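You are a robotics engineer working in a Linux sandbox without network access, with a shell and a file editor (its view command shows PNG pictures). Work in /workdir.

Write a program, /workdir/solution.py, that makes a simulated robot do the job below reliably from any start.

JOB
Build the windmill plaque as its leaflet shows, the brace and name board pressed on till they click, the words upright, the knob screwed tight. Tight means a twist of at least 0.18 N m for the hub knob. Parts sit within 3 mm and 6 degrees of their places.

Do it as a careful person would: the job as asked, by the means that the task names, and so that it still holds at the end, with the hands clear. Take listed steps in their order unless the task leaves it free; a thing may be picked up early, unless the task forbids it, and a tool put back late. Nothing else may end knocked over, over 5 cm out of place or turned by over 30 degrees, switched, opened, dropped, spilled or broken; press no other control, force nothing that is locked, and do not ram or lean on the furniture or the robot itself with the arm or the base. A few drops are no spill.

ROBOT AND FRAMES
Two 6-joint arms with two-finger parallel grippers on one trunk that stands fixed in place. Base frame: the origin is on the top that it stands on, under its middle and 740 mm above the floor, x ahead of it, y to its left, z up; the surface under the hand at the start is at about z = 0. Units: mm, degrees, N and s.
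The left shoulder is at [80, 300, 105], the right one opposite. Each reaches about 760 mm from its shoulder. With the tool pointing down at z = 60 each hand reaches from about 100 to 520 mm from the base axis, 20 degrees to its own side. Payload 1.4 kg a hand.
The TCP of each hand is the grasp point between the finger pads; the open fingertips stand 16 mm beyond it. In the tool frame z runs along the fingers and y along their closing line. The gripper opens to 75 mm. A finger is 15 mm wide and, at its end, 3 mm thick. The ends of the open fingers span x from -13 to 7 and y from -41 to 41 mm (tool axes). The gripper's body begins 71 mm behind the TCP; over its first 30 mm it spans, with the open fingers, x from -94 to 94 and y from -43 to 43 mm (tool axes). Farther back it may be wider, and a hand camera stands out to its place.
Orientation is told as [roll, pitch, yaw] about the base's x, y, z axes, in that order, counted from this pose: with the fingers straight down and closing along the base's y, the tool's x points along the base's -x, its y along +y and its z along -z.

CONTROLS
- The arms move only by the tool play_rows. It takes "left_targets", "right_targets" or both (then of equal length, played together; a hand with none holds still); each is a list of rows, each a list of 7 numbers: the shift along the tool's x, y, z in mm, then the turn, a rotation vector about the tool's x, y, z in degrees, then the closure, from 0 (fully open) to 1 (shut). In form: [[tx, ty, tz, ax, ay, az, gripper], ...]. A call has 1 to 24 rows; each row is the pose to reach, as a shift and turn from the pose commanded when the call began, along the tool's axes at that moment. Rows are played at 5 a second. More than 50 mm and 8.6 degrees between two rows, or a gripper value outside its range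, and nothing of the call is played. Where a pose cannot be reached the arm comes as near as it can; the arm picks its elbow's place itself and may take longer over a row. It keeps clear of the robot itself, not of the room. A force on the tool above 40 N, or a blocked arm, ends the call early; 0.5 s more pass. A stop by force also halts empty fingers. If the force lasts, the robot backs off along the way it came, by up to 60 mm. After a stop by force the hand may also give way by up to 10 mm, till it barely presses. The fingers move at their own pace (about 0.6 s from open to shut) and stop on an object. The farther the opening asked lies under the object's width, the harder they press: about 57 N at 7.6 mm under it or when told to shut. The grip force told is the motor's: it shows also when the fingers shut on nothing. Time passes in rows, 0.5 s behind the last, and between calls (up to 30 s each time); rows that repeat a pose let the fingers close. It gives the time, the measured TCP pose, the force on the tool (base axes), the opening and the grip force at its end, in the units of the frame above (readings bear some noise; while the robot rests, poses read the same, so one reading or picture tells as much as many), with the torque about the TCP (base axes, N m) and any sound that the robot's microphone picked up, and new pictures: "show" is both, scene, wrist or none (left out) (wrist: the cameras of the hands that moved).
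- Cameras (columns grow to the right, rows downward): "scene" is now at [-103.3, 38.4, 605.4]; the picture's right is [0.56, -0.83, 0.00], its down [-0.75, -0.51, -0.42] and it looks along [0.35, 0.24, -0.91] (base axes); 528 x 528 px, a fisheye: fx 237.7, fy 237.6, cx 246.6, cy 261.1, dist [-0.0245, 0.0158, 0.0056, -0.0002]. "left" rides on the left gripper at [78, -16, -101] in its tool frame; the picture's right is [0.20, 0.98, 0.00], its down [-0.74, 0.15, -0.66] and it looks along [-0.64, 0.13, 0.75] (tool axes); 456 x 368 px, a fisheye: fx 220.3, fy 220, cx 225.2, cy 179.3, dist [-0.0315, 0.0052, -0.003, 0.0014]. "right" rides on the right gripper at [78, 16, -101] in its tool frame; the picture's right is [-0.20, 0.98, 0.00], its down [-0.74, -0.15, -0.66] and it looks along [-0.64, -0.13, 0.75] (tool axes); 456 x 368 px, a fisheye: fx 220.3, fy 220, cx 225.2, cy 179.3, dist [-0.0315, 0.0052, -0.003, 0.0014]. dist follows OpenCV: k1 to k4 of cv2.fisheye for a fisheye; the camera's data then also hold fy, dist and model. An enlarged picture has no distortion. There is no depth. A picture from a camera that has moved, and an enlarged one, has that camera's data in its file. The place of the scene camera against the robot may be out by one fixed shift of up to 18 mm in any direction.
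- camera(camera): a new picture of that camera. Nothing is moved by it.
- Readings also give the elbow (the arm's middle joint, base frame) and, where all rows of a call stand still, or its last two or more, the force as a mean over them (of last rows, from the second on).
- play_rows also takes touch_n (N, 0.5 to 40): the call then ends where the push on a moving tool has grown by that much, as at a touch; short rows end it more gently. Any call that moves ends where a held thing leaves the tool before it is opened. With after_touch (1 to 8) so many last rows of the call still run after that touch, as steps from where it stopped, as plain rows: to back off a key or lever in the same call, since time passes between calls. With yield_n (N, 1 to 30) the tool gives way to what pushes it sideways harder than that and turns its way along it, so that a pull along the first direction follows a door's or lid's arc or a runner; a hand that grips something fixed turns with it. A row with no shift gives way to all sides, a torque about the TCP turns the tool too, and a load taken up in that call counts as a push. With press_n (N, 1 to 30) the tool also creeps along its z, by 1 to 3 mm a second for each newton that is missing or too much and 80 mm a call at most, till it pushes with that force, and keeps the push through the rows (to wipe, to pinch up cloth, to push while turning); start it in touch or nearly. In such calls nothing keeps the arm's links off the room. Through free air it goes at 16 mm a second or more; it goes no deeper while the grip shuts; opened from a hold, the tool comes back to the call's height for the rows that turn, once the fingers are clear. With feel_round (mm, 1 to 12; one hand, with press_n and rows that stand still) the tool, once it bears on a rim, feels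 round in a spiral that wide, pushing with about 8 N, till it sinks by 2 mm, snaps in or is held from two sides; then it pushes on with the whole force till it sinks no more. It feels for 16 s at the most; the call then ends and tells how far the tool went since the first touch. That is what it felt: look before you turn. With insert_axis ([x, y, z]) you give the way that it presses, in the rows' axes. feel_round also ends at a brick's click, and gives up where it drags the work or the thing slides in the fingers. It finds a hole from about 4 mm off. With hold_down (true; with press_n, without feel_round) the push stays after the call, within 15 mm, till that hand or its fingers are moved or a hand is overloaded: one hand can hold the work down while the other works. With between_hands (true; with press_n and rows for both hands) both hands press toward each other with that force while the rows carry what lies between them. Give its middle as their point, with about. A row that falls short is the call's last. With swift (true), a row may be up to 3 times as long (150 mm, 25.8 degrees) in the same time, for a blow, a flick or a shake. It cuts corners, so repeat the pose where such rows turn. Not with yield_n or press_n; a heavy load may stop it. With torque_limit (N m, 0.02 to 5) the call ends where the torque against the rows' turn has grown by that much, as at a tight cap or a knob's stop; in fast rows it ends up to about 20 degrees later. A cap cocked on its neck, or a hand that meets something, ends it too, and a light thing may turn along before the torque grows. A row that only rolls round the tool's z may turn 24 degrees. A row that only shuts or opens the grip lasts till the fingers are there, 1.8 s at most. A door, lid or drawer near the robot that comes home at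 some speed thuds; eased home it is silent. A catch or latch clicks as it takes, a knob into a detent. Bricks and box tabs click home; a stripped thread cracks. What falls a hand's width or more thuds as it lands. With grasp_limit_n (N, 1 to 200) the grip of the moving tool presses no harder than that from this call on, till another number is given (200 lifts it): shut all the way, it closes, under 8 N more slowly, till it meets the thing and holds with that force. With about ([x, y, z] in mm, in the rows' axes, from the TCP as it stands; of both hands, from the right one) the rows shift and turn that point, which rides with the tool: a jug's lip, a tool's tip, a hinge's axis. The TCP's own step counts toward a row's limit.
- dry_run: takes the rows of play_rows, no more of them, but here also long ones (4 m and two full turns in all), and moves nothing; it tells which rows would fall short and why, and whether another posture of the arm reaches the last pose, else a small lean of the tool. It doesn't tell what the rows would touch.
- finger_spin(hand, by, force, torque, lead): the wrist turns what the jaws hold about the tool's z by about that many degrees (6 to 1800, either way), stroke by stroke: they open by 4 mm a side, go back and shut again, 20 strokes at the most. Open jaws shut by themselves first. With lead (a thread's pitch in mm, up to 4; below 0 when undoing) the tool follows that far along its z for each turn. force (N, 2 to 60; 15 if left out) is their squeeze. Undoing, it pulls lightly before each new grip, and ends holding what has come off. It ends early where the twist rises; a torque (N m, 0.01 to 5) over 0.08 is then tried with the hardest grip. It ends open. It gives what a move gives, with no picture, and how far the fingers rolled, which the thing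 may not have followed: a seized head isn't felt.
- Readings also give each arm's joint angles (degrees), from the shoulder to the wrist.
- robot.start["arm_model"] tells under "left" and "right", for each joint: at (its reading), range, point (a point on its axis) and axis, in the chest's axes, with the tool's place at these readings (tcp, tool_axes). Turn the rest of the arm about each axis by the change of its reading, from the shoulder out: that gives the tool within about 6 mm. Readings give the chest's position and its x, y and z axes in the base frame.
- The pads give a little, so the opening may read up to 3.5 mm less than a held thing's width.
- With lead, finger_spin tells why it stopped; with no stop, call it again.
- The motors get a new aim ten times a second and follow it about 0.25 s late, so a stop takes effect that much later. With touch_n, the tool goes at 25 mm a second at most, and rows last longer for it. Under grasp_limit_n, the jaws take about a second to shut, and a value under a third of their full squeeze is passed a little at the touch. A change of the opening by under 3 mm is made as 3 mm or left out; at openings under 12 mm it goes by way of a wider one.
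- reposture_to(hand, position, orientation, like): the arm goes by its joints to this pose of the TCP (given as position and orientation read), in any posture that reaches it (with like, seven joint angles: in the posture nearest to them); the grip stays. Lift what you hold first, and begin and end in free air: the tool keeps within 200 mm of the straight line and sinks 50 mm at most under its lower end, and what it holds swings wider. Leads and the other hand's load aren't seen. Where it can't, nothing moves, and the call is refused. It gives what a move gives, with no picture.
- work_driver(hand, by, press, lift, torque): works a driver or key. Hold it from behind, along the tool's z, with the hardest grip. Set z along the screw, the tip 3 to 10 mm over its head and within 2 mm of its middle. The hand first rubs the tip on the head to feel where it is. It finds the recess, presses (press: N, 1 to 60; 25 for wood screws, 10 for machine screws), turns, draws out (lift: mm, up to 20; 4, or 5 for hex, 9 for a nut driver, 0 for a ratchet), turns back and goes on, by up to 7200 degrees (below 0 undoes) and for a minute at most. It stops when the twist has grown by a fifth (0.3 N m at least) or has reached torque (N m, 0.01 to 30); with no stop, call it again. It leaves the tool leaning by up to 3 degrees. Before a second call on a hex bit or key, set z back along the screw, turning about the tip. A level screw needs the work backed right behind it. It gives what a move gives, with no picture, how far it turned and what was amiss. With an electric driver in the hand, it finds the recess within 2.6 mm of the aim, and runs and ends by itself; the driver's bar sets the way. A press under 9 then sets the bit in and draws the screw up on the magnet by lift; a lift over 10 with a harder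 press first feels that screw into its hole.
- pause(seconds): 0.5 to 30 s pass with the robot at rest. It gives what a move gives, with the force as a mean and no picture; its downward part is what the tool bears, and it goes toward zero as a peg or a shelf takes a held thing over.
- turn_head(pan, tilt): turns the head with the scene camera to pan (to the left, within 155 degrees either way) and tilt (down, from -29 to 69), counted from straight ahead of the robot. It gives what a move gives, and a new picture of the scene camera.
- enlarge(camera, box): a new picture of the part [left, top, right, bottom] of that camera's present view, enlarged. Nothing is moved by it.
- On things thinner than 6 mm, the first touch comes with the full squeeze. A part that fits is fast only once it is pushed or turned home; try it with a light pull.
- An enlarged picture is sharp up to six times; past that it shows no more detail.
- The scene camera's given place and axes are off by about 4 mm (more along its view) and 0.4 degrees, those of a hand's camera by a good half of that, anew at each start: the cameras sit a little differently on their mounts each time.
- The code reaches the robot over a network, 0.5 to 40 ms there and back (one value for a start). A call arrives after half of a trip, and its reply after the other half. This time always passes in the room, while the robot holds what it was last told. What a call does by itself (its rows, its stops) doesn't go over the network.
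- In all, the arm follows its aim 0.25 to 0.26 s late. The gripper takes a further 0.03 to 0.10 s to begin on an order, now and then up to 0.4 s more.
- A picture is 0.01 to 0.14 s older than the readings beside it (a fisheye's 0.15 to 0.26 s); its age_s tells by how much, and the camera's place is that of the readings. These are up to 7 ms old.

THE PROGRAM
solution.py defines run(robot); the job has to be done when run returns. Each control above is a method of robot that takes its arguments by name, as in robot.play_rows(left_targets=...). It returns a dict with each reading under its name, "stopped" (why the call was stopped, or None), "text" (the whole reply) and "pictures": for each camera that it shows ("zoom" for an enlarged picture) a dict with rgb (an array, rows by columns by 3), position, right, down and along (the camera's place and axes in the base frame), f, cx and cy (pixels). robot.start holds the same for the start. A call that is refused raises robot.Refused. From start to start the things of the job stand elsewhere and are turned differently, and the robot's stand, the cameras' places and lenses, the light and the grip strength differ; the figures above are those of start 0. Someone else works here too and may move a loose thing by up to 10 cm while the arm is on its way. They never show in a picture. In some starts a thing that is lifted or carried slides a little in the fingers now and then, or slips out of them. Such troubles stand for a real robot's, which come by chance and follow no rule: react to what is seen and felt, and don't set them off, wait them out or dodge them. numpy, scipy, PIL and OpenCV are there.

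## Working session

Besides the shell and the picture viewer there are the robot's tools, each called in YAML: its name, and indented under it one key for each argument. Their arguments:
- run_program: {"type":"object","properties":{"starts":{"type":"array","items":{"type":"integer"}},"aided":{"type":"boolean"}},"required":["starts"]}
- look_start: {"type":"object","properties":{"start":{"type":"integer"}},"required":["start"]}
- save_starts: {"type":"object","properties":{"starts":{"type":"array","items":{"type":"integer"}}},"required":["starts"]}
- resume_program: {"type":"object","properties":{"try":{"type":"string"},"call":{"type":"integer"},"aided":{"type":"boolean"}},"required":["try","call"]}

Start 0 reads:
t: 0.0
left_position: [398.6, 298.0, 133.2]
left_orientation: [-0.2, -0.2, 0.2]
left_force: [-0.1, -0.2, 0.7]
left_wrist_torque: [-0.01, -0.01, 0.01]
left_width: 74.9
left_grasp_force: 0.1
left_joint angles: [0.2, 24.9, 0.0, 72.2, 82.6, 89.8, 0.4]
left_elbow: [191.1, 300.1, 344.9]
right_position: [397.5, -297.9, 131.8]
right_orientation: [0.1, 0.1, -0.1]
right_force: [0.1, 0.6, 0.2]
right_wrist_torque: [-0.01, 0.03, 0.03]
right_width: 74.9
right_grasp_force: 0.0
right_joint angles: [0.2, 24.9, 0.0, 72.6, 82.6, 89.9, 0.3]
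right_elbow: [191.0, -299.1, 345.1]
chest position: [0.0, -0.0, 104.8]
chest axes: [[1.0, 0.0, 0.0], [0.0, 1.0, 0.0], [0.0, 0.0, 1.0]]
head pan, tilt: [34.2, 65.2]
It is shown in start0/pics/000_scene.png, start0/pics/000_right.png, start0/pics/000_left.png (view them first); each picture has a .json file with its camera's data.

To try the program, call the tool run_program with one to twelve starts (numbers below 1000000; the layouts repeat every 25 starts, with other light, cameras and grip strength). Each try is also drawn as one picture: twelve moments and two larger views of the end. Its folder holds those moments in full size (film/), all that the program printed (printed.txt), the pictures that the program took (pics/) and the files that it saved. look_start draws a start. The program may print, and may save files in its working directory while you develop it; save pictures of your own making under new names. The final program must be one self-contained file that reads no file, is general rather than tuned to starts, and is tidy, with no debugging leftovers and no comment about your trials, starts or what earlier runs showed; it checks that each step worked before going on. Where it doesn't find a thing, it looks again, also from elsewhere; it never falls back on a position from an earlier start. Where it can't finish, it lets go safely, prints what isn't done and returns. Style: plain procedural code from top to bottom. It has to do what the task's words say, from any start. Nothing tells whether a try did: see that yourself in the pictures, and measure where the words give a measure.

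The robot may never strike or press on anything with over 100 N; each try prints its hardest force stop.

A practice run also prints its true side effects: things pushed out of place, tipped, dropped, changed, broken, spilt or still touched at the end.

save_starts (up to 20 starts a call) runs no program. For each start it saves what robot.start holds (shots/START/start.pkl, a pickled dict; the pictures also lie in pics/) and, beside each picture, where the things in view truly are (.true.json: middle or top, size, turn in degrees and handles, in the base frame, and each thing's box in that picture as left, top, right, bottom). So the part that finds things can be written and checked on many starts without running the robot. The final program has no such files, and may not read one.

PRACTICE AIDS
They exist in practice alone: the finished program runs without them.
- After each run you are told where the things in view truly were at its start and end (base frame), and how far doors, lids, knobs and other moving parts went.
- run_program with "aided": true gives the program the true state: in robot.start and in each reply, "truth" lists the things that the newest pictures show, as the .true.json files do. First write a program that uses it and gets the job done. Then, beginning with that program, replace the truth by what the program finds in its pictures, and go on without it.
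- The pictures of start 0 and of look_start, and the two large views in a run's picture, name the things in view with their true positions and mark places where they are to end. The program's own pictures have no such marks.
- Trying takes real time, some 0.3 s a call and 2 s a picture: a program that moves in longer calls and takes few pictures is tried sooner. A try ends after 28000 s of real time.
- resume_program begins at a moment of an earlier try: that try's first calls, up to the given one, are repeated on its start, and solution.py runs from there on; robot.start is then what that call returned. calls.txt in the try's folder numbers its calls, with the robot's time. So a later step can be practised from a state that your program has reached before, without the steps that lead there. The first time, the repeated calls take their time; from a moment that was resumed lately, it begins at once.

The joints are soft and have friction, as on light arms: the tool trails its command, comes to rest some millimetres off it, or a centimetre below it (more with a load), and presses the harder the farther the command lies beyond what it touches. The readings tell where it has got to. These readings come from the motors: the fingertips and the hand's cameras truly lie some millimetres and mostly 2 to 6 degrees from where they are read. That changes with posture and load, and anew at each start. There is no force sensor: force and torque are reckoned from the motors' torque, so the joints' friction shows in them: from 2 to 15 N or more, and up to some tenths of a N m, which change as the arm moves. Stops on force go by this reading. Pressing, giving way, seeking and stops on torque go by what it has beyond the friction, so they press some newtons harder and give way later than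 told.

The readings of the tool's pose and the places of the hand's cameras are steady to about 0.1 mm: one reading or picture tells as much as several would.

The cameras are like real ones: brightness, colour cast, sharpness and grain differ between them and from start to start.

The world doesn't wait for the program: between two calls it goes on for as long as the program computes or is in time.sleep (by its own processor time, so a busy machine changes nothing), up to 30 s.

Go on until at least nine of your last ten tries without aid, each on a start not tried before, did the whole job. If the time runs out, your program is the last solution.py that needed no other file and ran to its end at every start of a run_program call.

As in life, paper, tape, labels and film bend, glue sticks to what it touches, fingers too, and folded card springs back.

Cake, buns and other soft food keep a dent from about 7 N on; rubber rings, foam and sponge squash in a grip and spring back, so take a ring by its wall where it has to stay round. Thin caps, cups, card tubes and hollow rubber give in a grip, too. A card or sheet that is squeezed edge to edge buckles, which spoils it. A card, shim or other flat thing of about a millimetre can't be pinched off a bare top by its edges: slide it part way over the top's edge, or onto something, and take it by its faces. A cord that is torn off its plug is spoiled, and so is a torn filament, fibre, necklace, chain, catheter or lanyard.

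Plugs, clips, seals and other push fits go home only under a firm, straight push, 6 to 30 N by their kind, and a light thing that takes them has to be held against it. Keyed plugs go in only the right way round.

```bash
cd /workdir; ls -laR . | head -50; cat start0/pics/*.json; nproc; free -g; python3 -c "import cv2, numpy, scipy; print(cv2.__version__, numpy.__version__, scipy.__version__)"; pip list 2>/dev/null
```

```text
.:
total 16
drwxr-xr-x  4 agent agent 4096 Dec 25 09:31 .
drwxr-xr-x 22 root  root  4096 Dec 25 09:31 ..
drwxr-xr-x  2 agent agent 4096 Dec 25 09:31 pics
drwxr-xr-x  3 agent agent 4096 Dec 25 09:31 start0

./pics:
total 8
drwxr-xr-x 2 agent agent 4096 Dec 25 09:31 .
drwxr-xr-x 4 agent agent 4096 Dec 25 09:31 ..

./start0:
total 12
drwxr-xr-x 3 agent agent 4096 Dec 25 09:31 .
drwxr-xr-x 4 agent agent 4096 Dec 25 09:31 ..
drwxr-xr-x 2 agent agent 4096 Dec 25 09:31 pics

./start0/pics:
total 900
drwxr-xr-x 2 agent agent   4096 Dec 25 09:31 .
drwxr-xr-x 3 agent agent   4096 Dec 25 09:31 ..
-rw-r--r-- 1 agent agent    272 Jan  1  1970 000_left.json
-rw-r--r-- 1 agent agent 250471 Jan  1  1970 000_left.png
-rw-r--r-- 1 agent agent    272 Jan  1  1970 000_right.json
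-rw-r--r-- 1 agent agent 240198 Jan  1  1970 000_right.png
-rw-r--r-- 1 agent agent    272 Jan  1  1970 000_scene.json
-rw-r--r-- 1 agent agent 404595 Jan  1  1970 000_scene.png
{"position": [319.9, 281.8, 233.5], "right": [-0.2054, 0.9787, -0.0054], "down": [0.7347, 0.1579, 0.6597], "along": [0.6464, 0.1315, -0.7515], "f": 220.3, "cx": 225.2, "cy": 179.3, "fy": 220.0, "dist": [-0.0315, 0.0052, -0.003, 0.0014], "model": "fisheye", "age_s": 0.207}{"position": [318.8, -281.8, 232.7], "right": [0.2047, 0.9788, 0.0016], "down": [0.7391, -0.1557, 0.6553], "along": [0.6417, -0.133, -0.7554], "f": 220.3, "cx": 225.2, "cy": 179.3, "fy": 220.0, "dist": [-0.0315, 0.0052, -0.003, 0.0014], "model": "fisheye", "age_s": 0.224}{"position": [-103.3, 38.4, 605.4], "right": [0.5614, -0.8275, 0.0], "down": [-0.7512, -0.5096, -0.4194], "along": [0.3471, 0.2355, -0.9078], "f": 237.7, "cx": 246.6, "cy": 261.1, "fy": 237.6, "dist": [-0.0245, 0.0158, 0.0056, -0.0002], "model": "fisheye", "age_s": 0.184}2
               total        used        free      shared  buff/cache   available
Mem:               3           0           3           0           0           3
Swap:              0           0           0
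4.12.0 2.3.5 1.16.1
```

View /workdir/start0/pics/000_scene.png

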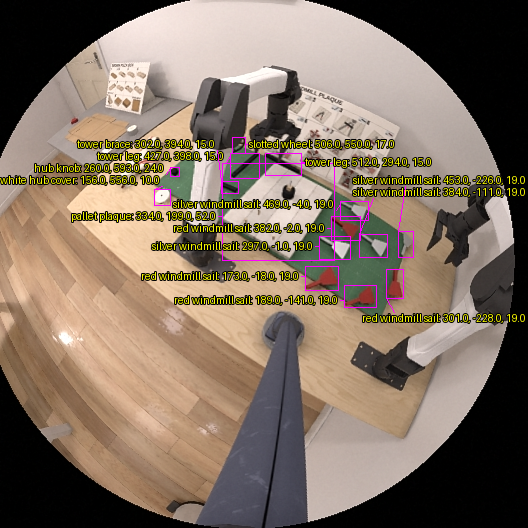

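View /workdir/start0/pics/000_right.png

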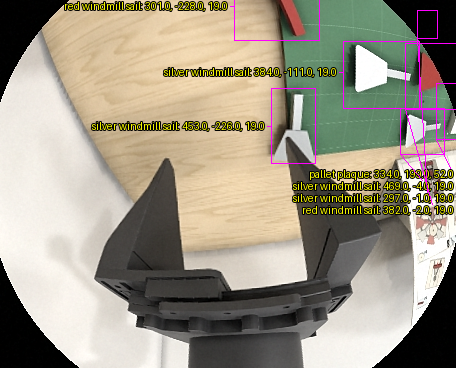

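View /workdir/start0/pics/000_left.png

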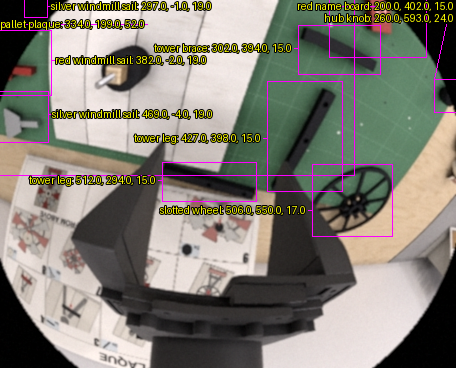

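save_starts:
  starts: [0,1,2,3,4,5,6,7,8,9,10,11,12,13,14,15,16,17,18,19]

```text
shots/0: start.pkl, pics/000_scene.true.json, pics/000_right.true.json, pics/000_left.true.json
shots/1: start.pkl, pics/000_scene.true.json, pics/000_right.true.json, pics/000_left.true.json
shots/2: start.pkl, pics/000_scene.true.json, pics/000_right.true.json, pics/000_left.true.json
shots/3: start.pkl, pics/000_scene.true.json, pics/000_right.true.json, pics/000_left.true.json
shots/4: start.pkl, pics/000_scene.true.json, pics/000_right.true.json, pics/000_left.true.json
shots/5: start.pkl, pics/000_scene.true.json, pics/000_right.true.json, pics/000_left.true.json
shots/6: start.pkl, pics/000_scene.true.json, pics/000_right.true.json, pics/000_left.true.json
shots/7: start.pkl, pics/000_scene.true.json, pics/000_right.true.json, pics/000_left.true.json
shots/8: start.pkl, pics/000_scene.true.json, pics/000_right.true.json, pics/000_left.true.json
shots/9: start.pkl, pics/000_scene.true.json, pics/000_right.true.json, pics/000_left.true.json
shots/10: start.pkl, pics/000_scene.true.json, pics/000_right.true.json, pics/000_left.true.json
shots/11: start.pkl, pics/000_scene.true.json, pics/000_right.true.json, pics/000_left.true.json
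shots/12: start.pkl, pics/000_scene.true.json, pics/000_right.true.json, pics/000_left.true.json
shots/13: start.pkl, pics/000_scene.true.json, pics/000_right.true.json, pics/000_left.true.json
shots/14: start.pkl, pics/000_scene.true.json, pics/000_right.true.json, pics/000_left.true.json
shots/15: start.pkl, pics/000_scene.true.json, pics/000_right.true.json, pics/000_left.true.json
shots/16: start.pkl, pics/000_scene.true.json, pics/000_right.true.json, pics/000_left.true.json
shots/17: start.pkl, pics/000_scene.true.json, pics/000_right.true.json, pics/000_left.true.json
shots/18: start.pkl, pics/000_scene.true.json, pics/000_right.true.json, pics/000_left.true.json
shots/19: start.pkl, pics/000_scene.true.json, pics/000_right.true.json, pics/000_left.true.json
```

look_start:
  start: 1

```text
t: 0.0
left_position: [398.8, 297.8, 126.0]
left_orientation: [-0.2, -0.2, 0.2]
left_force: [-1.0, -0.5, 0.1]
left_wrist_torque: [-0.01, 0.02, -0.03]
left_width: 74.9
left_grasp_force: 0.1
left_joint angles: [0.2, 24.8, 0.0, 74.0, 81.0, 89.8, 0.4]
left_elbow: [191.0, 298.8, 344.8]
right_position: [397.6, -297.8, 131.1]
right_orientation: [0.2, 0.1, -0.2]
right_force: [-0.6, -1.0, -0.2]
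right_wrist_torque: [-0.01, -0.01, 0.0]
right_width: 74.9
right_grasp_force: 0.2
right_joint angles: [0.2, 24.9, 0.0, 72.7, 82.4, 89.8, 0.4]
right_elbow: [191.1, -299.1, 344.0]
chest position: [0.2, -0.0, 105.0]
chest axes: [[1.0, 0.0, 0.0], [0.0, 1.0, 0.0], [0.0, 0.0, 1.0]]
head pan, tilt: [3.0, 43.7]
pictures: runs/002_start1/pics/000_scene.png, runs/002_start1/pics/000_right.png, runs/002_start1/pics/000_left.png
```

```bash
cd /workdir; ls -R shots/0 runs; python3 -c "
import json,pickle
for c in ['scene']:
    d=json.load(open('shots/0/pics/000_%s.true.json'%c))
    print(type(d))
    for t in (d if isinstance(d,list) else d.items()): print(t)
s=pickle.load(open('shots/0/start.pkl','rb'))
for k,v in s.items():
    if k!='pictures': print(k,':',v)
print({k:{kk:(vv if kk!='rgb' else vv.shape) for kk,vv in v.items()} for k,v in s['pictures'].items()})
"
```

```text
runs:
002_start1

runs/002_start1:
pics

runs/002_start1/pics:
000_left.json
000_left.png
000_right.json
000_right.png
000_scene.json
000_scene.png

shots/0:
pics
start.pkl

shots/0/pics:
000_left.json
000_left.png
000_left.true.json
000_right.json
000_right.png
000_right.true.json
000_scene.json
000_scene.png
000_scene.true.json
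<class 'dict'>
('time_s', 0.0)
('things', [{'name': 'pallet plaque', 'centre': [334.0, 199.0, 52.0], 'size': [230.0, 300.0, 86.0], 'yaw': -91.0, 'tilt': 0, 'foot_top_z': [9.0, 95.0], 'box': [222, 163, 334, 260]}, {'name': 'tower leg', 'centre': [427.0, 398.0, 15.0], 'size': [150.0, 14.0, 12.0], 'yaw': -2.0, 'tilt': 0, 'foot_top_z': [9.0, 21.0], 'box': [230, 153, 259, 178]}, {'name': 'tower leg', 'centre': [512.0, 294.0, 15.0], 'size': [150.0, 14.0, 12.0], 'yaw': -95.0, 'tilt': 0, 'foot_top_z': [9.0, 21.0], 'box': [265, 153, 301, 175]}, {'name': 'slotted wheel', 'centre': [506.0, 550.0, 17.0], 'size': [164.0, 164.0, 16.0], 'yaw': -22.0, 'tilt': 0, 'foot_top_z': [9.0, 25.0], 'box': [232, 137, 245, 153]}, {'name': 'red windmill sail', 'centre': [173.0, -18.0, 19.0], 'size': [90.0, 52.0, 19.0], 'yaw': -34.0, 'tilt': 0, 'foot_top_z': [9.0, 28.0], 'box': [305, 266, 338, 290]}, {'name': 'silver windmill sail', 'centre': [469.0, -4.0, 19.0], 'size': [90.0, 52.0, 19.0], 'yaw': -86.0, 'tilt': 0, 'foot_top_z': [9.0, 28.0], 'box': [340, 201, 368, 220]}, {'name': 'red windmill sail', 'centre': [189.0, -141.0, 19.0], 'size': [90.0, 52.0, 19.0], 'yaw': -41.0, 'tilt': 0, 'foot_top_z': [9.0, 28.0], 'box': [344, 285, 376, 307]}, {'name': 'silver windmill sail', 'centre': [297.0, -1.0, 19.0], 'size': [90.0, 52.0, 19.0], 'yaw': -90.0, 'tilt': 0, 'foot_top_z': [9.0, 28.0], 'box': [319, 236, 350, 259]}, {'name': 'red windmill sail', 'centre': [301.0, -228.0, 19.0], 'size': [90.0, 52.0, 19.0], 'yaw': -165.0, 'tilt': 0, 'foot_top_z': [9.0, 28.0], 'box': [386, 269, 403, 298]}, {'name': 'silver windmill sail', 'centre': [384.0, -111.0, 19.0], 'size': [90.0, 52.0, 19.0], 'yaw': -95.0, 'tilt': 0, 'foot_top_z': [9.0, 28.0], 'box': [359, 234, 387, 257]}, {'name': 'red windmill sail', 'centre': [382.0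, -2.0, 19.0], 'size': [90.0, 52.0, 19.0], 'yaw': -96.0, 'tilt': 0, 'foot_top_z': [9.0, 28.0], 'box': [331, 216, 360, 240]}, {'name': 'silver windmill sail', 'centre': [453.0, -226.0, 19.0], 'size': [90.0, 52.0, 19.0], 'yaw': -4.0, 'tilt': 0, 'foot_top_z': [9.0, 28.0], 'box': [398, 231, 413, 257]}, {'name': 'white hub cover', 'centre': [156.0, 556.0, 10.0], 'size': [56.0, 56.0, 11.0], 'yaw': -158.0, 'tilt': 10, 'foot_top_z': [-1.0, 22.0], 'box': [154, 189, 170, 205]}, {'name': 'tower brace', 'centre': [302.0, 394.0, 15.0], 'size': [90.0, 14.0, 12.0], 'yaw': -87.0, 'tilt': 0, 'foot_top_z': [9.0, 21.0], 'box': [221, 181, 238, 193]}, {'name': 'red name board', 'centre': [200.0, 402.0, 15.0], 'size': [130.0, 28.0, 12.0], 'yaw': -155.0, 'tilt': 0, 'foot_top_z': [9.0, 21.0]}, {'name': 'hub knob', 'centre': [260.0, 593.0, 24.0], 'size': [28.0, 28.0, 30.0], 'yaw': -51.0, 'tilt': 0, 'foot_top_z': [9.0, 39.0], 'box': [170, 167, 179, 176]}])
stopped : None
text : t: 0.0
left_position: [398.6, 298.0, 133.2]
left_orientation: [-0.2, -0.2, 0.2]
left_force: [-0.1, -0.2, 0.7]
left_wrist_torque: [-0.01, -0.01, 0.01]
left_width: 74.9
left_grasp_force: 0.1
left_joint angles: [0.2, 24.9, 0.0, 72.2, 82.6, 89.8, 0.4]
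left_elbow: [191.1, 300.1, 344.9]
right_position: [397.5, -297.9, 131.8]
right_orientation: [0.1, 0.1, -0.1]
right_force: [0.1, 0.6, 0.2]
right_wrist_torque: [-0.01, 0.03, 0.03]
right_width: 74.9
right_grasp_force: 0.0
right_joint angles: [0.2, 24.9, 0.0, 72.6, 82.6, 89.9, 0.3]
right_elbow: [191.0, -299.1, 345.1]
chest position: [0.0, -0.0, 104.8]
chest axes: [[1.0, 0.0, 0.0], [0.0, 1.0, 0.0], [0.0, 0.0, 1.0]]
head pan, tilt: [34.2, 65.2]
t : 0.0
left_position : [398.6, 298.0, 133.2]
left_orientation : [-0.2, -0.2, 0.2]
left_force : [-0.1, -0.2, 0.7]
left_wrist_torque : [-0.01, -0.01, 0.01]
left_width : 74.9
left_grasp_force : 0.1
left_joint angles : [0.2, 24.9, 0.0, 72.2, 82.6, 89.8, 0.4]
left_elbow : [191.1, 300.1, 344.9]
right_position : [397.5, -297.9, 131.8]
right_orientation : [0.1, 0.1, -0.1]
right_force : [0.1, 0.6, 0.2]
right_wrist_torque : [-0.01, 0.03, 0.03]
right_width : 74.9
right_grasp_force : 0.0
right_joint angles : [0.2, 24.9, 0.0, 72.6, 82.6, 89.9, 0.3]
right_elbow : [191.0, -299.1, 345.1]
chest position : [0.0, -0.0, 104.8]
chest axes : [[1.0, 0.0, 0.0], [0.0, 1.0, 0.0], [0.0, 0.0, 1.0]]
head pan, tilt : [34.2, 65.2]
arm_model : {'left': {'at': [0.19, 24.88, 0.0, 72.24, 82.64, 89.78, 0.36], 'range': [[-148.0, 173.0], [-88.0, 118.0], [0.0, 0.0], [2.0, 175.0], [-88.0, 88.0], [2.0, 178.0], [-118.0, 118.0]], 'point': [[60.0, 300.0, -40.9], [80.0, 299.9, 0.0], [80.0, 299.9, 0.0], [191.1, 299.5, 239.5], [441.6, 298.7, 268.7], [481.4, 298.6, 194.9], [442.1, 298.6, 159.4]], 'axis': [[0.0, 0.0, -1.0], [0.0034, 1.0, 0.0], [0.0, 0.0, 0.0], [0.0034, 1.0, 0.0], [0.0034, 1.0, 0.0], [1.0, -0.0034, 0.0042], [-0.0042, 0.0039, 1.0]], 'slides': [False, False, False, False, False, False, False], 'tcp': [398.6, 297.9, 28.2], 'tool_axes': [[-1.0, -0.0029, -0.0042], [-0.0028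, 1.0, -0.0039], [0.0042, -0.0039, -1.0]]}, 'right': {'at': [0.24, 24.88, 0.0, 72.62, 82.62, 89.87, 0.34], 'range': [[-148.0, 173.0], [-88.0, 118.0], [0.0, 0.0], [2.0, 175.0], [-88.0, 88.0], [2.0, 178.0], [-118.0, 118.0]], 'point': [[60.0, -300.0, -40.9], [80.0, -299.9, 0.0], [80.0, -299.9, 0.0], [191.1, -299.4, 239.5], [441.8, -298.4, 267.0], [481.1, -298.3, 192.9], [441.6, -298.3, 157.7]], 'axis': [[0.0, 0.0, 1.0], [-0.0041, 1.0, 0.0], [0.0, 0.0, 0.0], [-0.0041, 1.0, 0.0], [-0.0041, 1.0, 0.0], [-1.0, -0.0041, 0.0022], [-0.0022, 0.0023, -1.0]], 'slides': [False, False, False, False, False, False, False], 'tcp': [397.3, -298.0, 26.8], 'tool_axes': [[-1.0, 0.0018, 0.0022], [0.0018, 1.0, 0.0023], [-0.0022, 0.0023, -1.0]]}}
{'scene': {'position': array([-103.3,   38.4,  605.4]), 'right': array([ 0.5614, -0.8275,  0.    ]), 'down': array([-0.7512, -0.5096, -0.4194]), 'along': array([ 0.3471,  0.2355, -0.9078]), 'f': 237.7, 'cx': 246.6, 'cy': 261.1, 'fy': 237.6, 'dist': array([-0.0245,  0.0158,  0.0056, -0.0002]), 'model': 'fisheye', 'age_s': 0.184, 'rgb': (528, 528, 3)}, 'right': {'position': array([ 318.8, -281.8,  232.7]), 'right': array([0.2047, 0.9788, 0.0016]), 'down': array([ 0.7391, -0.1557,  0.6553]), 'along': array([ 0.6417, -0.133 , -0.7554]), 'f': 220.3, 'cx': 225.2, 'cy': 179.3, 'fy': 220.0, 'dist': array([-0.0315,  0.0052, -0.003 ,  0.0014]), 'model': 'fisheye', 'age_s': 0.224, 'rgb': (368, 456, 3)}, 'left': {'position': array([319.9, 281.8, 233.5]), 'right': array([-0.2054,  0.9787, -0.0054]), 'down': array([0.7347, 0.1579, 0.6597]), 'along': array([ 0.6464,  0.1315, -0.7515]), 'f': 220.3, 'cx': 225.2, 'cy': 179.3, 'fy': 220.0, 'dist': array([-0.0315,  0.0052, -0.003 ,  0.0014]), 'model': 'fisheye', 'age_s': 0.207, 'rgb': (368, 456, 3)}}
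```

View /workdir/runs/002_start1/pics/000_scene.png

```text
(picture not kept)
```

```bash
cd /workdir; cat > solution.py <<'E'
import numpy as np
from PIL import Image
def run(robot):
    def z(name, cam, box):
        r = robot.enlarge(camera=cam, box=box)
        p = r['pictures']['zoom']
        print(name, {k:(v if k!='rgb' else v.shape) for k,v in p.items()})
        Image.fromarray(p['rgb']).save(name+'.png')
    z('leaf','scene',[190,180,320,285])
    z('leaf_a','scene',[195,185,260,235])
    z('leaf_b','scene',[250,185,315,235])
    z('leaf_c','scene',[195,230,260,280])
    z('leaf_d','scene',[250,230,315,280])
    z('plaque','scene',[215,270,320,375])
    z('leftp','scene',[125,255,230,375])
    z('rightp','scene',[300,275,400,380])
E
python3 - <<'E'
import json,glob
for s in range(20):
    seen={}
    for c in ['scene','left','right']:
        d=json.load(open(f'/workdir/shots/{s}/pics/000_{c}.true.json'))
        for t in d['things']:
            seen[(t['name'],tuple(t['centre']))]=t
    print('== start',s,len(seen))
    short={'pallet plaque':'PL','tower leg':'leg','slotted wheel':'wheel','red windmill sail':'r','silver windmill sail':'s','white hub cover':'cover','tower brace':'brace','red name board':'name','hub knob':'knob'}
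    print('; '.join('%s %d,%d,%d y%d%s'%(short.get(t['name'],t['name']),*t['centre'],t['yaw'],' t%d'%t['tilt'] if t['tilt'] else '') for t in sorted(seen.values(),key=lambda t:t['name'])))
E
```

```text
== start 0 16
knob 260,593,24 y-51; PL 334,199,52 y-91; name 200,402,15 y-155; r 173,-18,19 y-34; r 189,-141,19 y-41; r 301,-228,19 y-165; r 382,-2,19 y-96; s 469,-4,19 y-86; s 297,-1,19 y-90; s 384,-111,19 y-95; s 453,-226,19 y-4; wheel 506,550,17 y-22; brace 302,394,15 y-87; leg 427,398,15 y-2; leg 512,294,15 y-95; cover 156,556,10 y-158 t10
== start 1 16
knob 167,156,20 y-110 t25; PL 340,-20,52 y-90; name 290,320,15 y-93; r 201,-196,19 y1; r 221,-350,19 y-87; r 307,-350,19 y-91; r 393,-220,19 y-95; s 479,-220,19 y-85; s 307,-220,19 y-89; s 258,-444,19 y179; s 409,-366,19 y3; wheel 477,385,17 y150; brace 305,175,15 y-86; leg 430,181,15 y-1; leg 430,135,15 y1; cover 216,358,15 y-103
== start 2 16
knob 220,144,24 y10; PL 340,-119,52 y-89; name 204,203,15 y-9; r 206,-328,19 y159; r 193,-448,19 y86; r 320,-521,19 y73; r 395,-319,19 y-94; s 481,-318,19 y-84; s 309,-320,19 y-88; s 412,-430,19 y82; s 517,-469,19 y42; wheel 465,263,17 y-105; brace 303,75,15 y-85; leg 428,82,15 y0; leg 428,36,15 y2; cover 217,284,15 y-45
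== start 3 16
knob 159,637,24 y-144; PL 295,236,52 y-90; name 243,576,15 y-93; r -7,122,10 y42; r 319,-209,12 y168 t45; r 152,-188,19 y174; r 349,37,19 y-95; s 436,37,19 y-85; s 263,36,19 y-89; s 264,-67,19 y-170; s 475,-166,19 y51; wheel 467,587,17 y-138; brace 259,431,15 y-86; leg 384,438,15 y-1; leg 384,392,15 y1; cover 51,546,6 y-111
== start 4 16
knob 64,83,15 y-161; PL 340,-70,52 y-90; name 212,333,15 y-175; r 175,-242,18 y-9 t11; r 190,-405,19 y141; r 351,-488,19 y-176; r 401,-290,19 y78; s 479,-270,19 y-85; s 307,-270,19 y-89; s 393,-400,19 y-93; s 524,-435,18 y45 t17; wheel 475,317,17 y54; brace 305,125,15 y-86; leg 430,131,15 y-1; leg 496,179,15 y-1; cover 167,237,12 y-154 t13
== start 5 16
knob 218,211,24 y-86; PL 340,-120,52 y-90; name 290,220,15 y-93; r 184,-332,19 y-94; r 169,-468,16 y-123 t15; r 287,-465,19 y-143; r 393,-320,19 y-95; s 479,-320,19 y-85; s 307,-320,19 y-89; s 393,-450,19 y-93; s 512,-544,19 y-105; wheel 421,287,17 y-102; brace 305,75,15 y-86; leg 430,81,15 y-1; leg 430,35,15 y1; cover 199,96,15 y-138
== start 6 16
knob 126,8,15 y-116; PL 340,-120,52 y-90; name 189,267,15 y-170; r 238,-378,19 y88; r 195,-474,19 y5; r 322,-492,19 y-89; r 393,-320,19 y-95; s 479,-320,19 y-85; s 307,-320,19 y-89; s 393,-450,19 y-93; s 505,-490,19 y150; wheel 459,213,17 y11; brace 305,75,15 y-86; leg 430,81,15 y-1; leg 430,35,15 y1; cover 52,136,6 y84
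== start 7 16
knob 133,127,15 y55; PL 340,-20,52 y-90; name 245,353,15 y173; r 162,-197,16 y-37 t9; r 182,-346,19 y-93; r 307,-350,19 y-91; r 393,-220,19 y-95; s 479,-220,19 y-85; s 307,-220,19 y-89; s 393,-350,19 y-93; s 513,-372,19 y65; wheel 509,337,17 y97; brace 305,175,15 y-86; leg 430,181,15 y-1; leg 430,135,15 y1; cover 60,114,6 y3
== start 8 16
green project board 303,224,5 y-90; PL 293,224,52 y-90; name 210,609,15 y59; r 19,96,10 y-16; r 128,-121,17 y179 t19; r 175,-212,17 y-14 t23; r 346,24,19 y-95; s 427,-24,19 y89; s 260,24,19 y-89; s 311,-151,19 y-25; s 446,-159,19 y-85; wheel 437,619,17 y-142; brace 258,419,15 y-86; leg 383,425,15 y-1; leg 383,379,15 y1; cover 4,505,6 y-95
== start 9 16
knob 31,92,15 y153; PL 340,-120,52 y-90; name 232,280,15 y-19; r 173,-353,16 y124 t23; r 226,-503,19 y-94; r 341,-544,19 y-1; r 413,-325,19 y103; s 501,-328,19 y85; s 307,-320,19 y-89; s 393,-450,19 y-93; s 500,-437,19 y144; wheel 491,224,17 y46; brace 305,75,15 y-86; leg 430,81,15 y-1; leg 430,35,15 y1; cover 246,190,15 y148
== start 10 16
knob 165,488,19 y-107 t22; PL 359,193,52 y91; name 290,520,15 y-93; r 94,69,10 y-90; r 218,-203,19 y-126; r 307,-150,19 y-91; r 393,-20,19 y-95; s 479,-20,19 y-85; s 307,-20,19 y-89; s 409,-225,19 y110; s 515,-194,19 y-101; wheel 483,507,17 y5; brace 305,375,15 y-86; leg 409,380,15 y-179; leg 430,335,15 y1; cover 202,359,15 y9
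== start 11 16
knob 234,486,24 y161; PL 333,171,52 y-90; name 61,493,6 y-112; r 146,-2,11 y47 t39; r 231,-230,19 y60; r 371,-257,19 y-17; r 386,-29,19 y-95; s 473,-28,19 y-85; s 301,-29,19 y-89; s 386,-159,19 y-93; s 499,-144,19 y63; wheel 432,587,17 y50; brace 298,366,15 y-86; leg 437,423,15 y-15; leg 445,353,15 y-176; cover 223,388,15 y-130
== start 12 16
knob 156,178,19 y159 t22; PL 334,-111,52 y-89; name 213,275,15 y-134; r 215,-321,19 y-125; r 373,-419,19 y175; r 296,-516,19 y99; r 388,-311,19 y-94; s 475,-310,19 y-84; s 303,-312,19 y-88; s 402,-534,19 y-71; s 512,-489,19 y-26; wheel 402,275,17 y103; brace 297,83,15 y-85; leg 422,91,15 y0; leg 422,45,15 y2; cover 230,163,15 y-68
== start 13 16
knob 193,339,24 y-140; PL 343,-22,52 y-90; name 252,368,15 y-93; r 167,-266,15 y-168 t13; r 199,-403,19 y-9; r 310,-352,19 y-91; r 396,-222,19 y-95; s 482,-223,19 y-85; s 310,-222,19 y-89; s 417,-335,19 y-129; s 532,-414,17 y156 t10; wheel 424,324,17 y-3; brace 309,173,15 y-86; leg 434,179,15 y-1; leg 434,133,15 y1; cover 86,147,6 y-160
== start 14 16
knob 72,573,15 y146; PL 290,230,52 y-90; name 27,447,6 y-132; r 151,-21,19 y-74; r 164,-134,19 y-119; r 257,-100,19 y-91; r 343,30,19 y-95; s 429,30,19 y-85; s 257,30,19 y-89; s 343,-100,19 y-93; s 449,-119,19 y-152; wheel 336,645,17 y27; brace 255,425,15 y-86; leg 380,431,15 y-1; leg 380,385,15 y1; cover 169,480,15 y-92
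== start 15 16
knob 100,18,15 y155; PL 340,-120,52 y-90; name 260,294,15 y100; r 174,-334,16 y-88 t34; r 184,-501,19 y60; r 307,-450,19 y-91; r 393,-320,19 y-95; s 479,-320,19 y-85; s 307,-320,19 y-89; s 393,-450,19 y-93; s 521,-508,19 y-148; wheel 446,292,17 y3; brace 305,75,15 y-86; leg 430,81,15 y-1; leg 426,126,15 y-170; cover 122,134,6 y-75
== start 16 16
knob 64,95,15 y-137; PL 336,-70,52 y-89; name 252,272,15 y58; r 195,-272,19 y-73; r 186,-400,19 y144; r 311,-401,19 y-90; r 393,-269,19 y-94; s 480,-267,19 y-84; s 296,-287,19 y24; s 392,-472,19 y84; s 510,-392,19 y39; wheel 459,344,17 y68; brace 296,124,15 y-85; leg 421,133,15 y0; leg 422,87,15 y2; cover 154,132,11 y5 t12
== start 17 16
knob 129,115,15 y91; PL 339,-78,52 y-90; name 39,135,6 y-41; r 217,-359,19 y49; r 194,-495,19 y10; r 307,-408,19 y-91; r 392,-278,19 y-95; s 493,-281,19 y94; s 306,-278,19 y-89; s 393,-408,19 y-93; s 496,-485,19 y105; wheel 450,289,17 y114; brace 303,117,15 y-86; leg 428,123,15 y-1; leg 428,77,15 y1; cover 224,291,15 y2
== start 18 16
knob 182,45,24 y66; PL 330,-119,52 y-90; name 288,254,15 y-87; r 191,-303,19 y101; r 192,-461,19 y-103; r 293,-525,19 y100; r 381,-319,19 y-95; s 468,-320,19 y-85; s 296,-318,19 y-89; s 380,-449,19 y-93; s 513,-491,17 y-38 t20; wheel 434,290,17 y-43; brace 297,77,15 y-86; leg 422,82,15 y-1; leg 421,36,15 y1; cover 144,180,6 y-29
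== start 19 16
knob 167,152,19 y-8 t25; PL 340,-20,52 y-90; name 71,122,6 y-122; r 148,-255,10 y86; r 209,-382,19 y-68; r 309,-437,19 y-73; r 393,-220,19 y-95; s 493,-243,19 y-89; s 307,-220,19 y-89; s 315,-323,19 y172; s 513,-457,16 y0 t30; wheel 484,331,17 y125; brace 305,175,15 y-86; leg 430,181,15 y-1; leg 430,135,15 y1; cover 181,349,15 y-172
```

run_program:
  starts: [1]
  aided: true

```text
start 1: the program ran to its end; ended at 1 s after 8 calls; force stops 0; side effects: none; picture: runs/003_start1/film.png
truly, at the start (base frame, mm): pallet plaque middle [340.0, -20.0, 52.0], turned -90.0 degrees; tower leg middle [430.0, 181.0, 15.0], turned -1.0 degrees; tower leg middle [430.0, 135.0, 15.0], turned 1.0 degrees; slotted wheel middle [477.0, 385.0, 17.0], turned 150.0 degrees; red windmill sail middle [201.0, -196.0, 19.0], turned 1.0 degrees; silver windmill sail middle [479.0, -220.0, 19.0], turned -85.0 degrees; red windmill sail middle [221.0, -350.0, 19.0], turned -87.0 degrees; silver windmill sail middle [307.0, -220.0, 19.0], turned -89.0 degrees; red windmill sail middle [307.0, -350.0, 19.0], turned -91.0 degrees; silver windmill sail middle [258.0, -444.0, 19.0], turned 179.0 degrees; red windmill sail middle [393.0, -220.0, 19.0], turned -95.0 degrees; silver windmill sail middle [409.0, -366.0, 19.0], turned 3.0 degrees; white hub cover middle [216.0, 358.0, 15.0], turned -103.0 degrees; tower brace middle [305.0, 175.0, 15.0], turned -86.0 degrees; red name board middle [290.0, 320.0, 15.0], turned -93.0 degrees; hub knob middle [167.0, 156.0, 20.0], turned -110.0 degrees
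truly, at the end (base frame, mm): pallet plaque middle [340.0, -20.0, 52.0], turned -90.0 degrees; tower leg middle [430.0, 181.0, 15.0], turned -1.0 degrees; tower leg middle [430.0, 135.0, 15.0], turned 1.0 degrees; slotted wheel middle [477.0, 385.0, 17.0], turned 150.0 degrees; red windmill sail middle [201.0, -196.0, 19.0], turned 1.0 degrees; silver windmill sail middle [479.0, -220.0, 19.0], turned -85.0 degrees; red windmill sail middle [221.0, -350.0, 19.0], turned -87.0 degrees; silver windmill sail middle [307.0, -220.0, 19.0], turned -89.0 degrees; red windmill sail middle [307.0, -350.0, 19.0], turned -91.0 degrees; silver windmill sail middle [258.0, -444.0, 19.0], turned 179.0 degrees; red windmill sail middle [393.0, -220.0, 19.0], turned -95.0 degrees; silver windmill sail middle [409.0, -366.0, 19.0], turned 3.0 degrees; white hub cover middle [216.0, 358.0, 15.0], turned -103.0 degrees; tower brace middle [305.0, 175.0, 15.0], turned -86.0 degrees; red name board middle [290.0, 320.0, 15.0], turned -93.0 degrees; hub knob middle [167.0, 156.0, 20.0], turned -110.0 degrees
leaf {'position': array([-63.9,   5. , 636.6]), 'right': array([ 0.0517, -0.9987,  0.    ]), 'down': array([-0.6903, -0.0357, -0.7226]), 'along': array([ 0.7216,  0.0374, -0.6913]), 'f': 897.8, 'cx': 227.7, 'cy': 383.0, 'age_s': 0.19, 'rgb': (528, 528, 3)}
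leaf_a {'position': array([-63.9,   5. , 636.6]), 'right': array([ 0.0517, -0.9987,  0.    ]), 'down': array([-0.6903, -0.0357, -0.7226]), 'along': array([ 0.7216,  0.0374, -0.6913]), 'f': 1834.9, 'cx': 420.4, 'cy': 675.9, 'age_s': 0.208, 'rgb': (528, 528, 3)}
leaf_b {'position': array([-63.9,   5. , 636.6]), 'right': array([ 0.0517, -0.9987,  0.    ]), 'down': array([-0.6903, -0.0357, -0.7226]), 'along': array([ 0.7216,  0.0374, -0.6913]), 'f': 1793.9, 'cx': -25.7, 'cy': 670.6, 'age_s': 0.202, 'rgb': (528, 528, 3)}
leaf_c {'position': array([-63.9,   5. , 636.6]), 'right': array([ 0.0517, -0.9987,  0.    ]), 'down': array([-0.6903, -0.0357, -0.7226]), 'along': array([ 0.7216,  0.0374, -0.6913]), 'f': 1892.4, 'cx': 420.1, 'cy': 314.1, 'age_s': 0.186, 'rgb': (528, 528, 3)}
leaf_d {'position': array([-63.9,   5. , 636.6]), 'right': array([ 0.0517, -0.9987,  0.    ]), 'down': array([-0.6903, -0.0357, -0.7226]), 'along': array([ 0.7216,  0.0374, -0.6913]), 'f': 1856.0, 'cx': -26.6, 'cy': 313.6, 'age_s': 0.193, 'rgb': (528, 528, 3)}
plaque {'position': array([-63.9,   5. , 636.6]), 'right': array([ 0.0517, -0.9987,  0.    ]), 'down': array([-0.6903, -0.0357, -0.7226]), 'along': array([ 0.7216,  0.0374, -0.6913]), 'f': 1044.6, 'cx': 157.3, 'cy': -39.6, 'age_s': 0.21, 'rgb': (528, 528, 3)}
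leftp {'position': array([-63.9,   5. , 636.6]), 'right': array([ 0.0517, -0.9987,  0.    ]), 'down': array([-0.6903, -0.0357, -0.7226]), 'along': array([ 0.7216,  0.0374, -0.6913]), 'f': 862.5, 'cx': 562.5, 'cy': 24.4, 'age_s': 0.194, 'rgb': (528, 528, 3)}
rightp {'position': array([-63.9,   5. , 636.6]), 'right': array([ 0.0517, -0.9987,  0.    ]), 'down': array([-0.6903, -0.0357, -0.7226]), 'along': array([ 0.7216,  0.0374, -0.6913]), 'f': 848.1, 'cx': -194.6, 'cy': -41.7, 'age_s': 0.188, 'rgb': (528, 528, 3)}
```

```bash
cd /workdir; ls -R runs/003_start1; cat runs/003_start1/calls.txt; cd runs/003_start1; python3 -c "
from PIL import Image
import glob
def f(n):
    return Image.open(glob.glob('**/'+n+'.png',recursive=True)[0])
im=Image.new('RGB',(1056,1056))
for i,n in enumerate(['leaf_a','leaf_b','leaf_c','leaf_d']): im.paste(f(n),(528*(i%2),528*(i//2)))
im.save('/workdir/pics/leaf.png')
im=Image.new('RGB',(1056,1056))
for i,n in enumerate(['leaf','plaque','leftp','rightp']): im.paste(f(n),(528*(i%2),528*(i//2)))
im.save('/workdir/pics/parts.png')
"
```

```text
runs/003_start1:
calls.txt
film
film.png
leaf.png
leaf_a.png
leaf_b.png
leaf_c.png
leaf_d.png
leftp.png
pics
plaque.png
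printed.txt
rightp.png
solution.py

runs/003_start1/film:
00_0s.png
01_0s.png
02_0s.png
03_0s.png
04_0s.png
05_0s.png
06_1s.png
07_1s.png
08_1s.png
09_1s.png
10_1s.png
11_1s.png

runs/003_start1/pics:
000_left.json
000_left.png
000_right.json
000_right.png
000_scene.json
000_scene.png
001_zoom.json
001_zoom.png
002_zoom.json
002_zoom.png
003_zoom.json
003_zoom.png
004_zoom.json
004_zoom.png
005_zoom.json
005_zoom.png
006_zoom.json
006_zoom.png
007_zoom.json
007_zoom.png
008_zoom.json
008_zoom.png
1 0.0 s enlarge
2 0.2 s enlarge
3 0.3 s enlarge
4 0.5 s enlarge
5 0.6 s enlarge
6 0.8 s enlarge
7 0.9 s enlarge
8 1.1 s enlarge
```

View /workdir/pics/leaf.png

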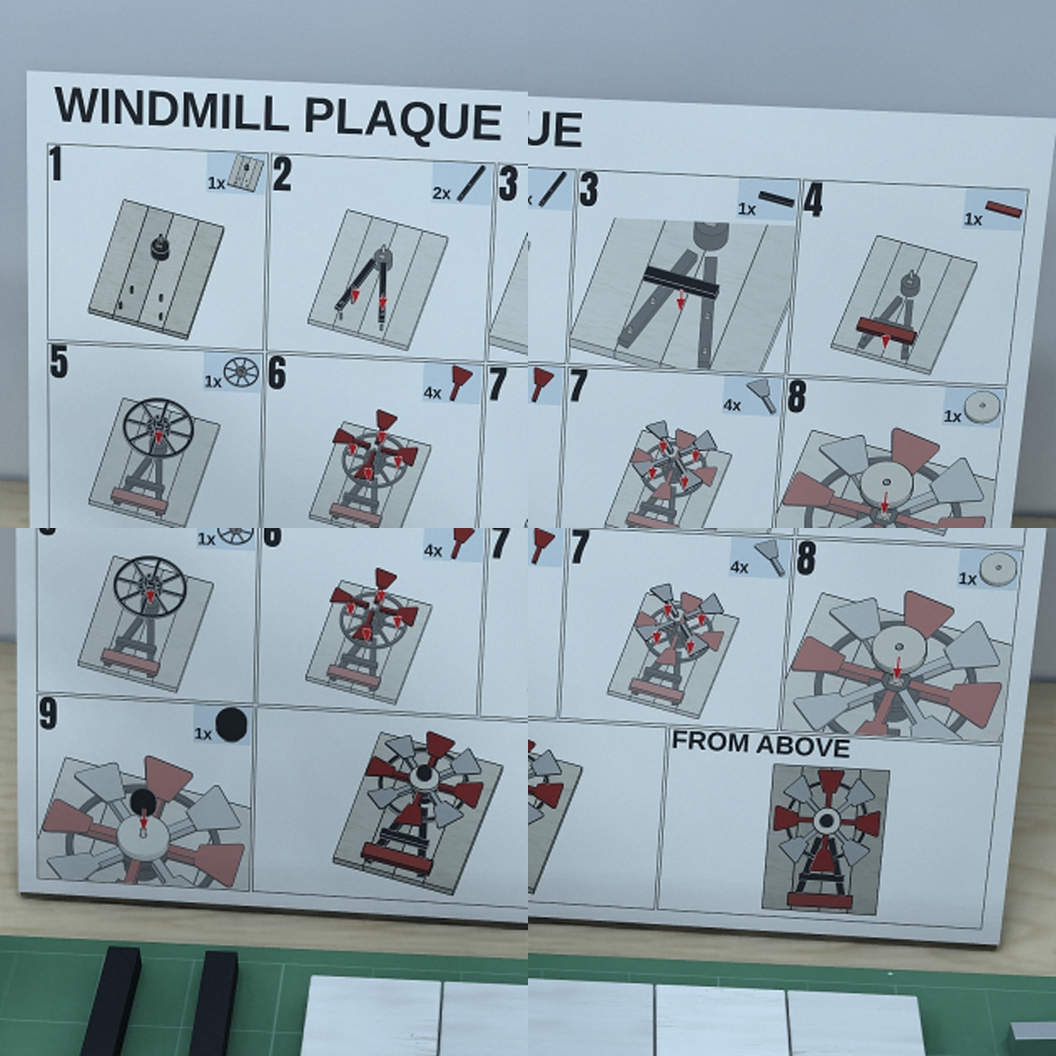

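View /workdir/pics/parts.png

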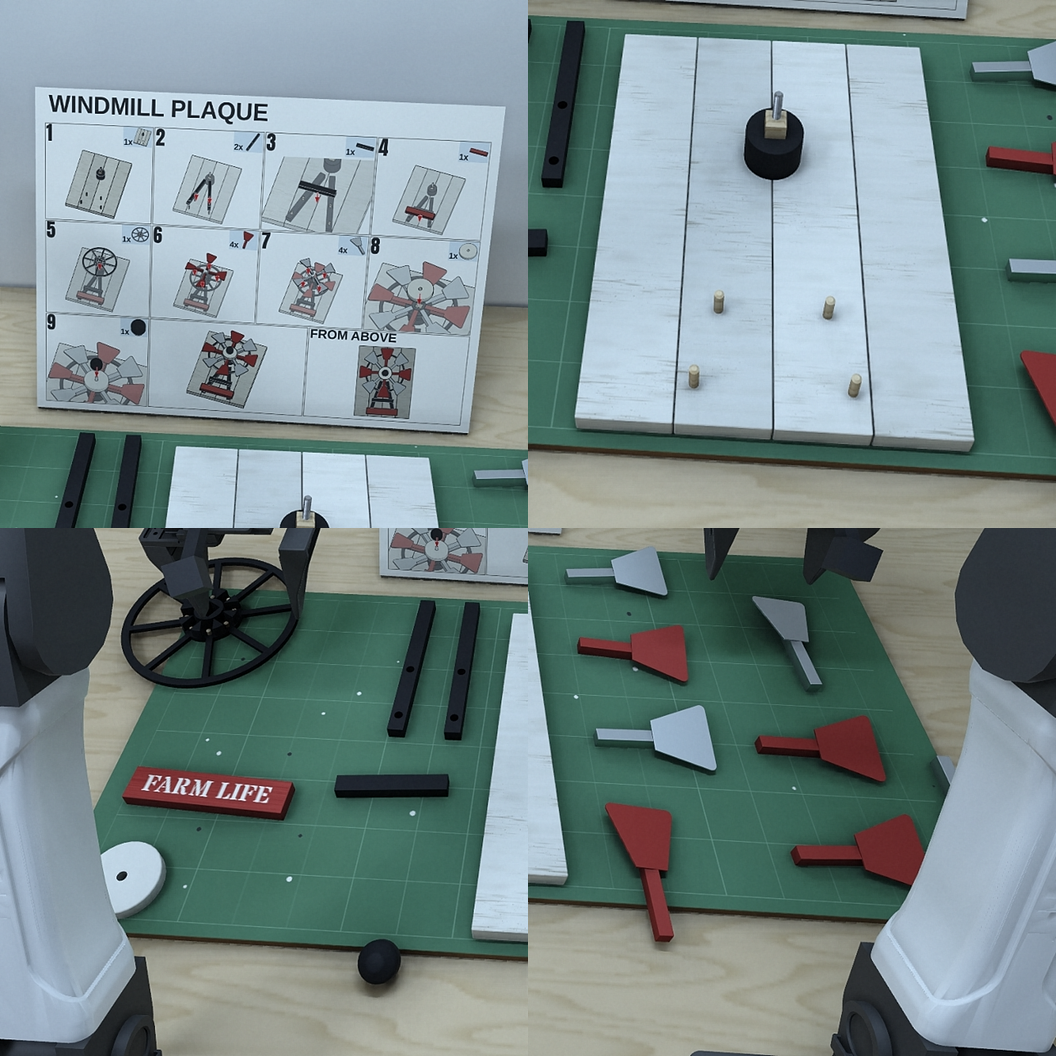

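View /workdir/runs/003_start1/film.png

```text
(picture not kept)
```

```bash
mkdir -p /workdir/dev; cd /workdir/dev; cat > kin0.py <<'E'
import numpy as np, pickle
from scipy.spatial.transform import Rotation as Rot
s=pickle.load(open('/workdir/shots/0/start.pkl','rb'))
def fk(m,q):
    R=np.eye(3);t=np.zeros(3)
    for i in range(7):
        a=np.array(m['axis'][i]);p=np.array(m['point'][i])
        if not a.any(): continue
        Ri=Rot.from_rotvec(a/np.linalg.norm(a)*np.radians(q[i]-m['at'][i])).as_matrix()
        t=t+R@(p-Ri@p);R=R@Ri
    return R@np.array(m['tool_axes']).T, R@np.array(m['tcp'])+t+np.array([0,0,105.])
if __name__=='__main__':
  for k in range(6):
    s=pickle.load(open(f'/workdir/shots/{k}/start.pkl','rb'))
    for h in ['left','right']:
        m=s['arm_model'][h]
        R,t=fk(m,[0,25,0,72,83,90,0])
        print(k,h,t.round(1),R.round(4).tolist(),s[h+'_position'],s['chest position'], s['pictures'][h]['f'],s['pictures'][h]['cx'],s['pictures'][h]['cy'],s['pictures'][h]['rgb'].shape)
    print(s['head pan, tilt'],s['pictures']['scene']['position'],s['pictures']['scene']['f'])
E
python3 kin0.py; cd /workdir; python3 -c "
from PIL import Image
im=Image.new('RGB',(5*400,4*300))
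for k in range(20):
    import pickle
    s=pickle.load(open(f'shots/{k}/start.pkl','rb'))
    i=Image.fromarray(s['pictures']['scene']['rgb']).crop((64,110,464,410))
    im.paste(i,(400*(k%5),300*(k//5)))
im.save('pics/all20.png')
"
```

```text
0 left [398.  299.9 133.7] [[-1.0, 0.0002, 0.0], [0.0001, 1.0, -0.0], [-0.0, -0.0, -1.0]] [398.6, 298.0, 133.2] [0.0, -0.0, 104.8] 220.3 225.2 179.3 (368, 456, 3)
0 right [ 398.1 -300.1  133.7] [[-1.0, 0.0, -0.0001], [0.0001, 1.0, 0.0], [0.0001, 0.0, -1.0]] [397.5, -297.9, 131.8] [0.0, -0.0, 104.8] 220.3 225.2 179.3 (368, 456, 3)
[34.2, 65.2] [-103.3   38.4  605.4] 237.7
1 left [398.  300.  133.6] [[-1.0, 0.0, -0.0001], [0.0, 1.0, -0.0], [0.0001, -0.0, -1.0]] [398.8, 297.8, 126.0] [0.2, -0.0, 105.0] 220.3 225.2 179.3 (368, 456, 3)
1 right [ 398.1 -300.   133.7] [[-1.0, -0.0, -0.0001], [-0.0, 1.0, -0.0001], [0.0001, -0.0001, -1.0]] [397.6, -297.8, 131.1] [0.2, -0.0, 105.0] 220.3 225.2 179.3 (368, 456, 3)
[3.0, 43.7] [-63.9   5.  636.6] 237.7
2 left [398.  300.  133.7] [[-1.0, 0.0001, 0.0001], [0.0001, 1.0, 0.0001], [-0.0001, 0.0001, -1.0]] [398.5, 297.7, 131.5] [-0.0, -0.1, 105.0] 220.3 225.2 179.3 (368, 456, 3)
2 right [ 398.1 -300.   133.7] [[-1.0, 0.0001, -0.0], [0.0001, 1.0, -0.0001], [0.0, -0.0001, -1.0]] [397.5, -297.9, 130.9] [-0.0, -0.1, 105.0] 220.3 225.2 179.3 (368, 456, 3)
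[-26.6, 67.5] [-101.9  -29.1  602.7] 237.7
3 left [398.1 300.  133.6] [[-1.0, -0.0, 0.0001], [-0.0, 1.0, 0.0001], [-0.0001, 0.0001, -1.0]] [398.7, 297.8, 131.3] [0.0, -0.1, 105.0] 220.3 225.2 179.3 (368, 456, 3)
3 right [ 398.  -300.   133.7] [[-1.0, -0.0, 0.0], [-0.0, 1.0, -0.0001], [-0.0, 0.0, -1.0]] [399.2, -298.2, 130.7] [0.0, -0.1, 105.0] 220.3 225.2 179.3 (368, 456, 3)
[8.6, 68.8] [-97.8   9.4 601.3] 237.7
4 left [398.1 300.1 133.7] [[-1.0, -0.0, 0.0001], [-0.0, 1.0, -0.0], [-0.0001, 0.0, -1.0]] [399.5, 298.0, 111.9] [0.0, 0.1, 105.1] 220.3 225.2 179.3 (368, 456, 3)
4 right [ 398.  -300.   133.6] [[-1.0, 0.0002, -0.0], [0.0002, 1.0, -0.0001], [0.0, -0.0, -1.0]] [397.1, -298.0, 131.1] [0.0, 0.1, 105.1] 220.3 225.2 179.3 (368, 456, 3)
[4.9, 68.8] [-97.4   5.5 601.3] 237.7
5 left [398.1 300.  133.7] [[-1.0, 0.0001, -0.0], [0.0001, 1.0, 0.0001], [0.0, 0.0001, -1.0]] [398.8, 298.2, 122.2] [-0.1, 0.0, 105.1] 220.3 225.2 179.3 (368, 456, 3)
5 right [ 398.1 -300.   133.7] [[-1.0, -0.0, 0.0], [-0.0, 1.0, 0.0], [-0.0, 0.0, -1.0]] [399.8, -298.0, 130.9] [-0.1, 0.0, 105.1] 220.3 225.2 179.3 (368, 456, 3)
[2.7, 50.1] [-70.9   4.3 626.2] 237.7
```

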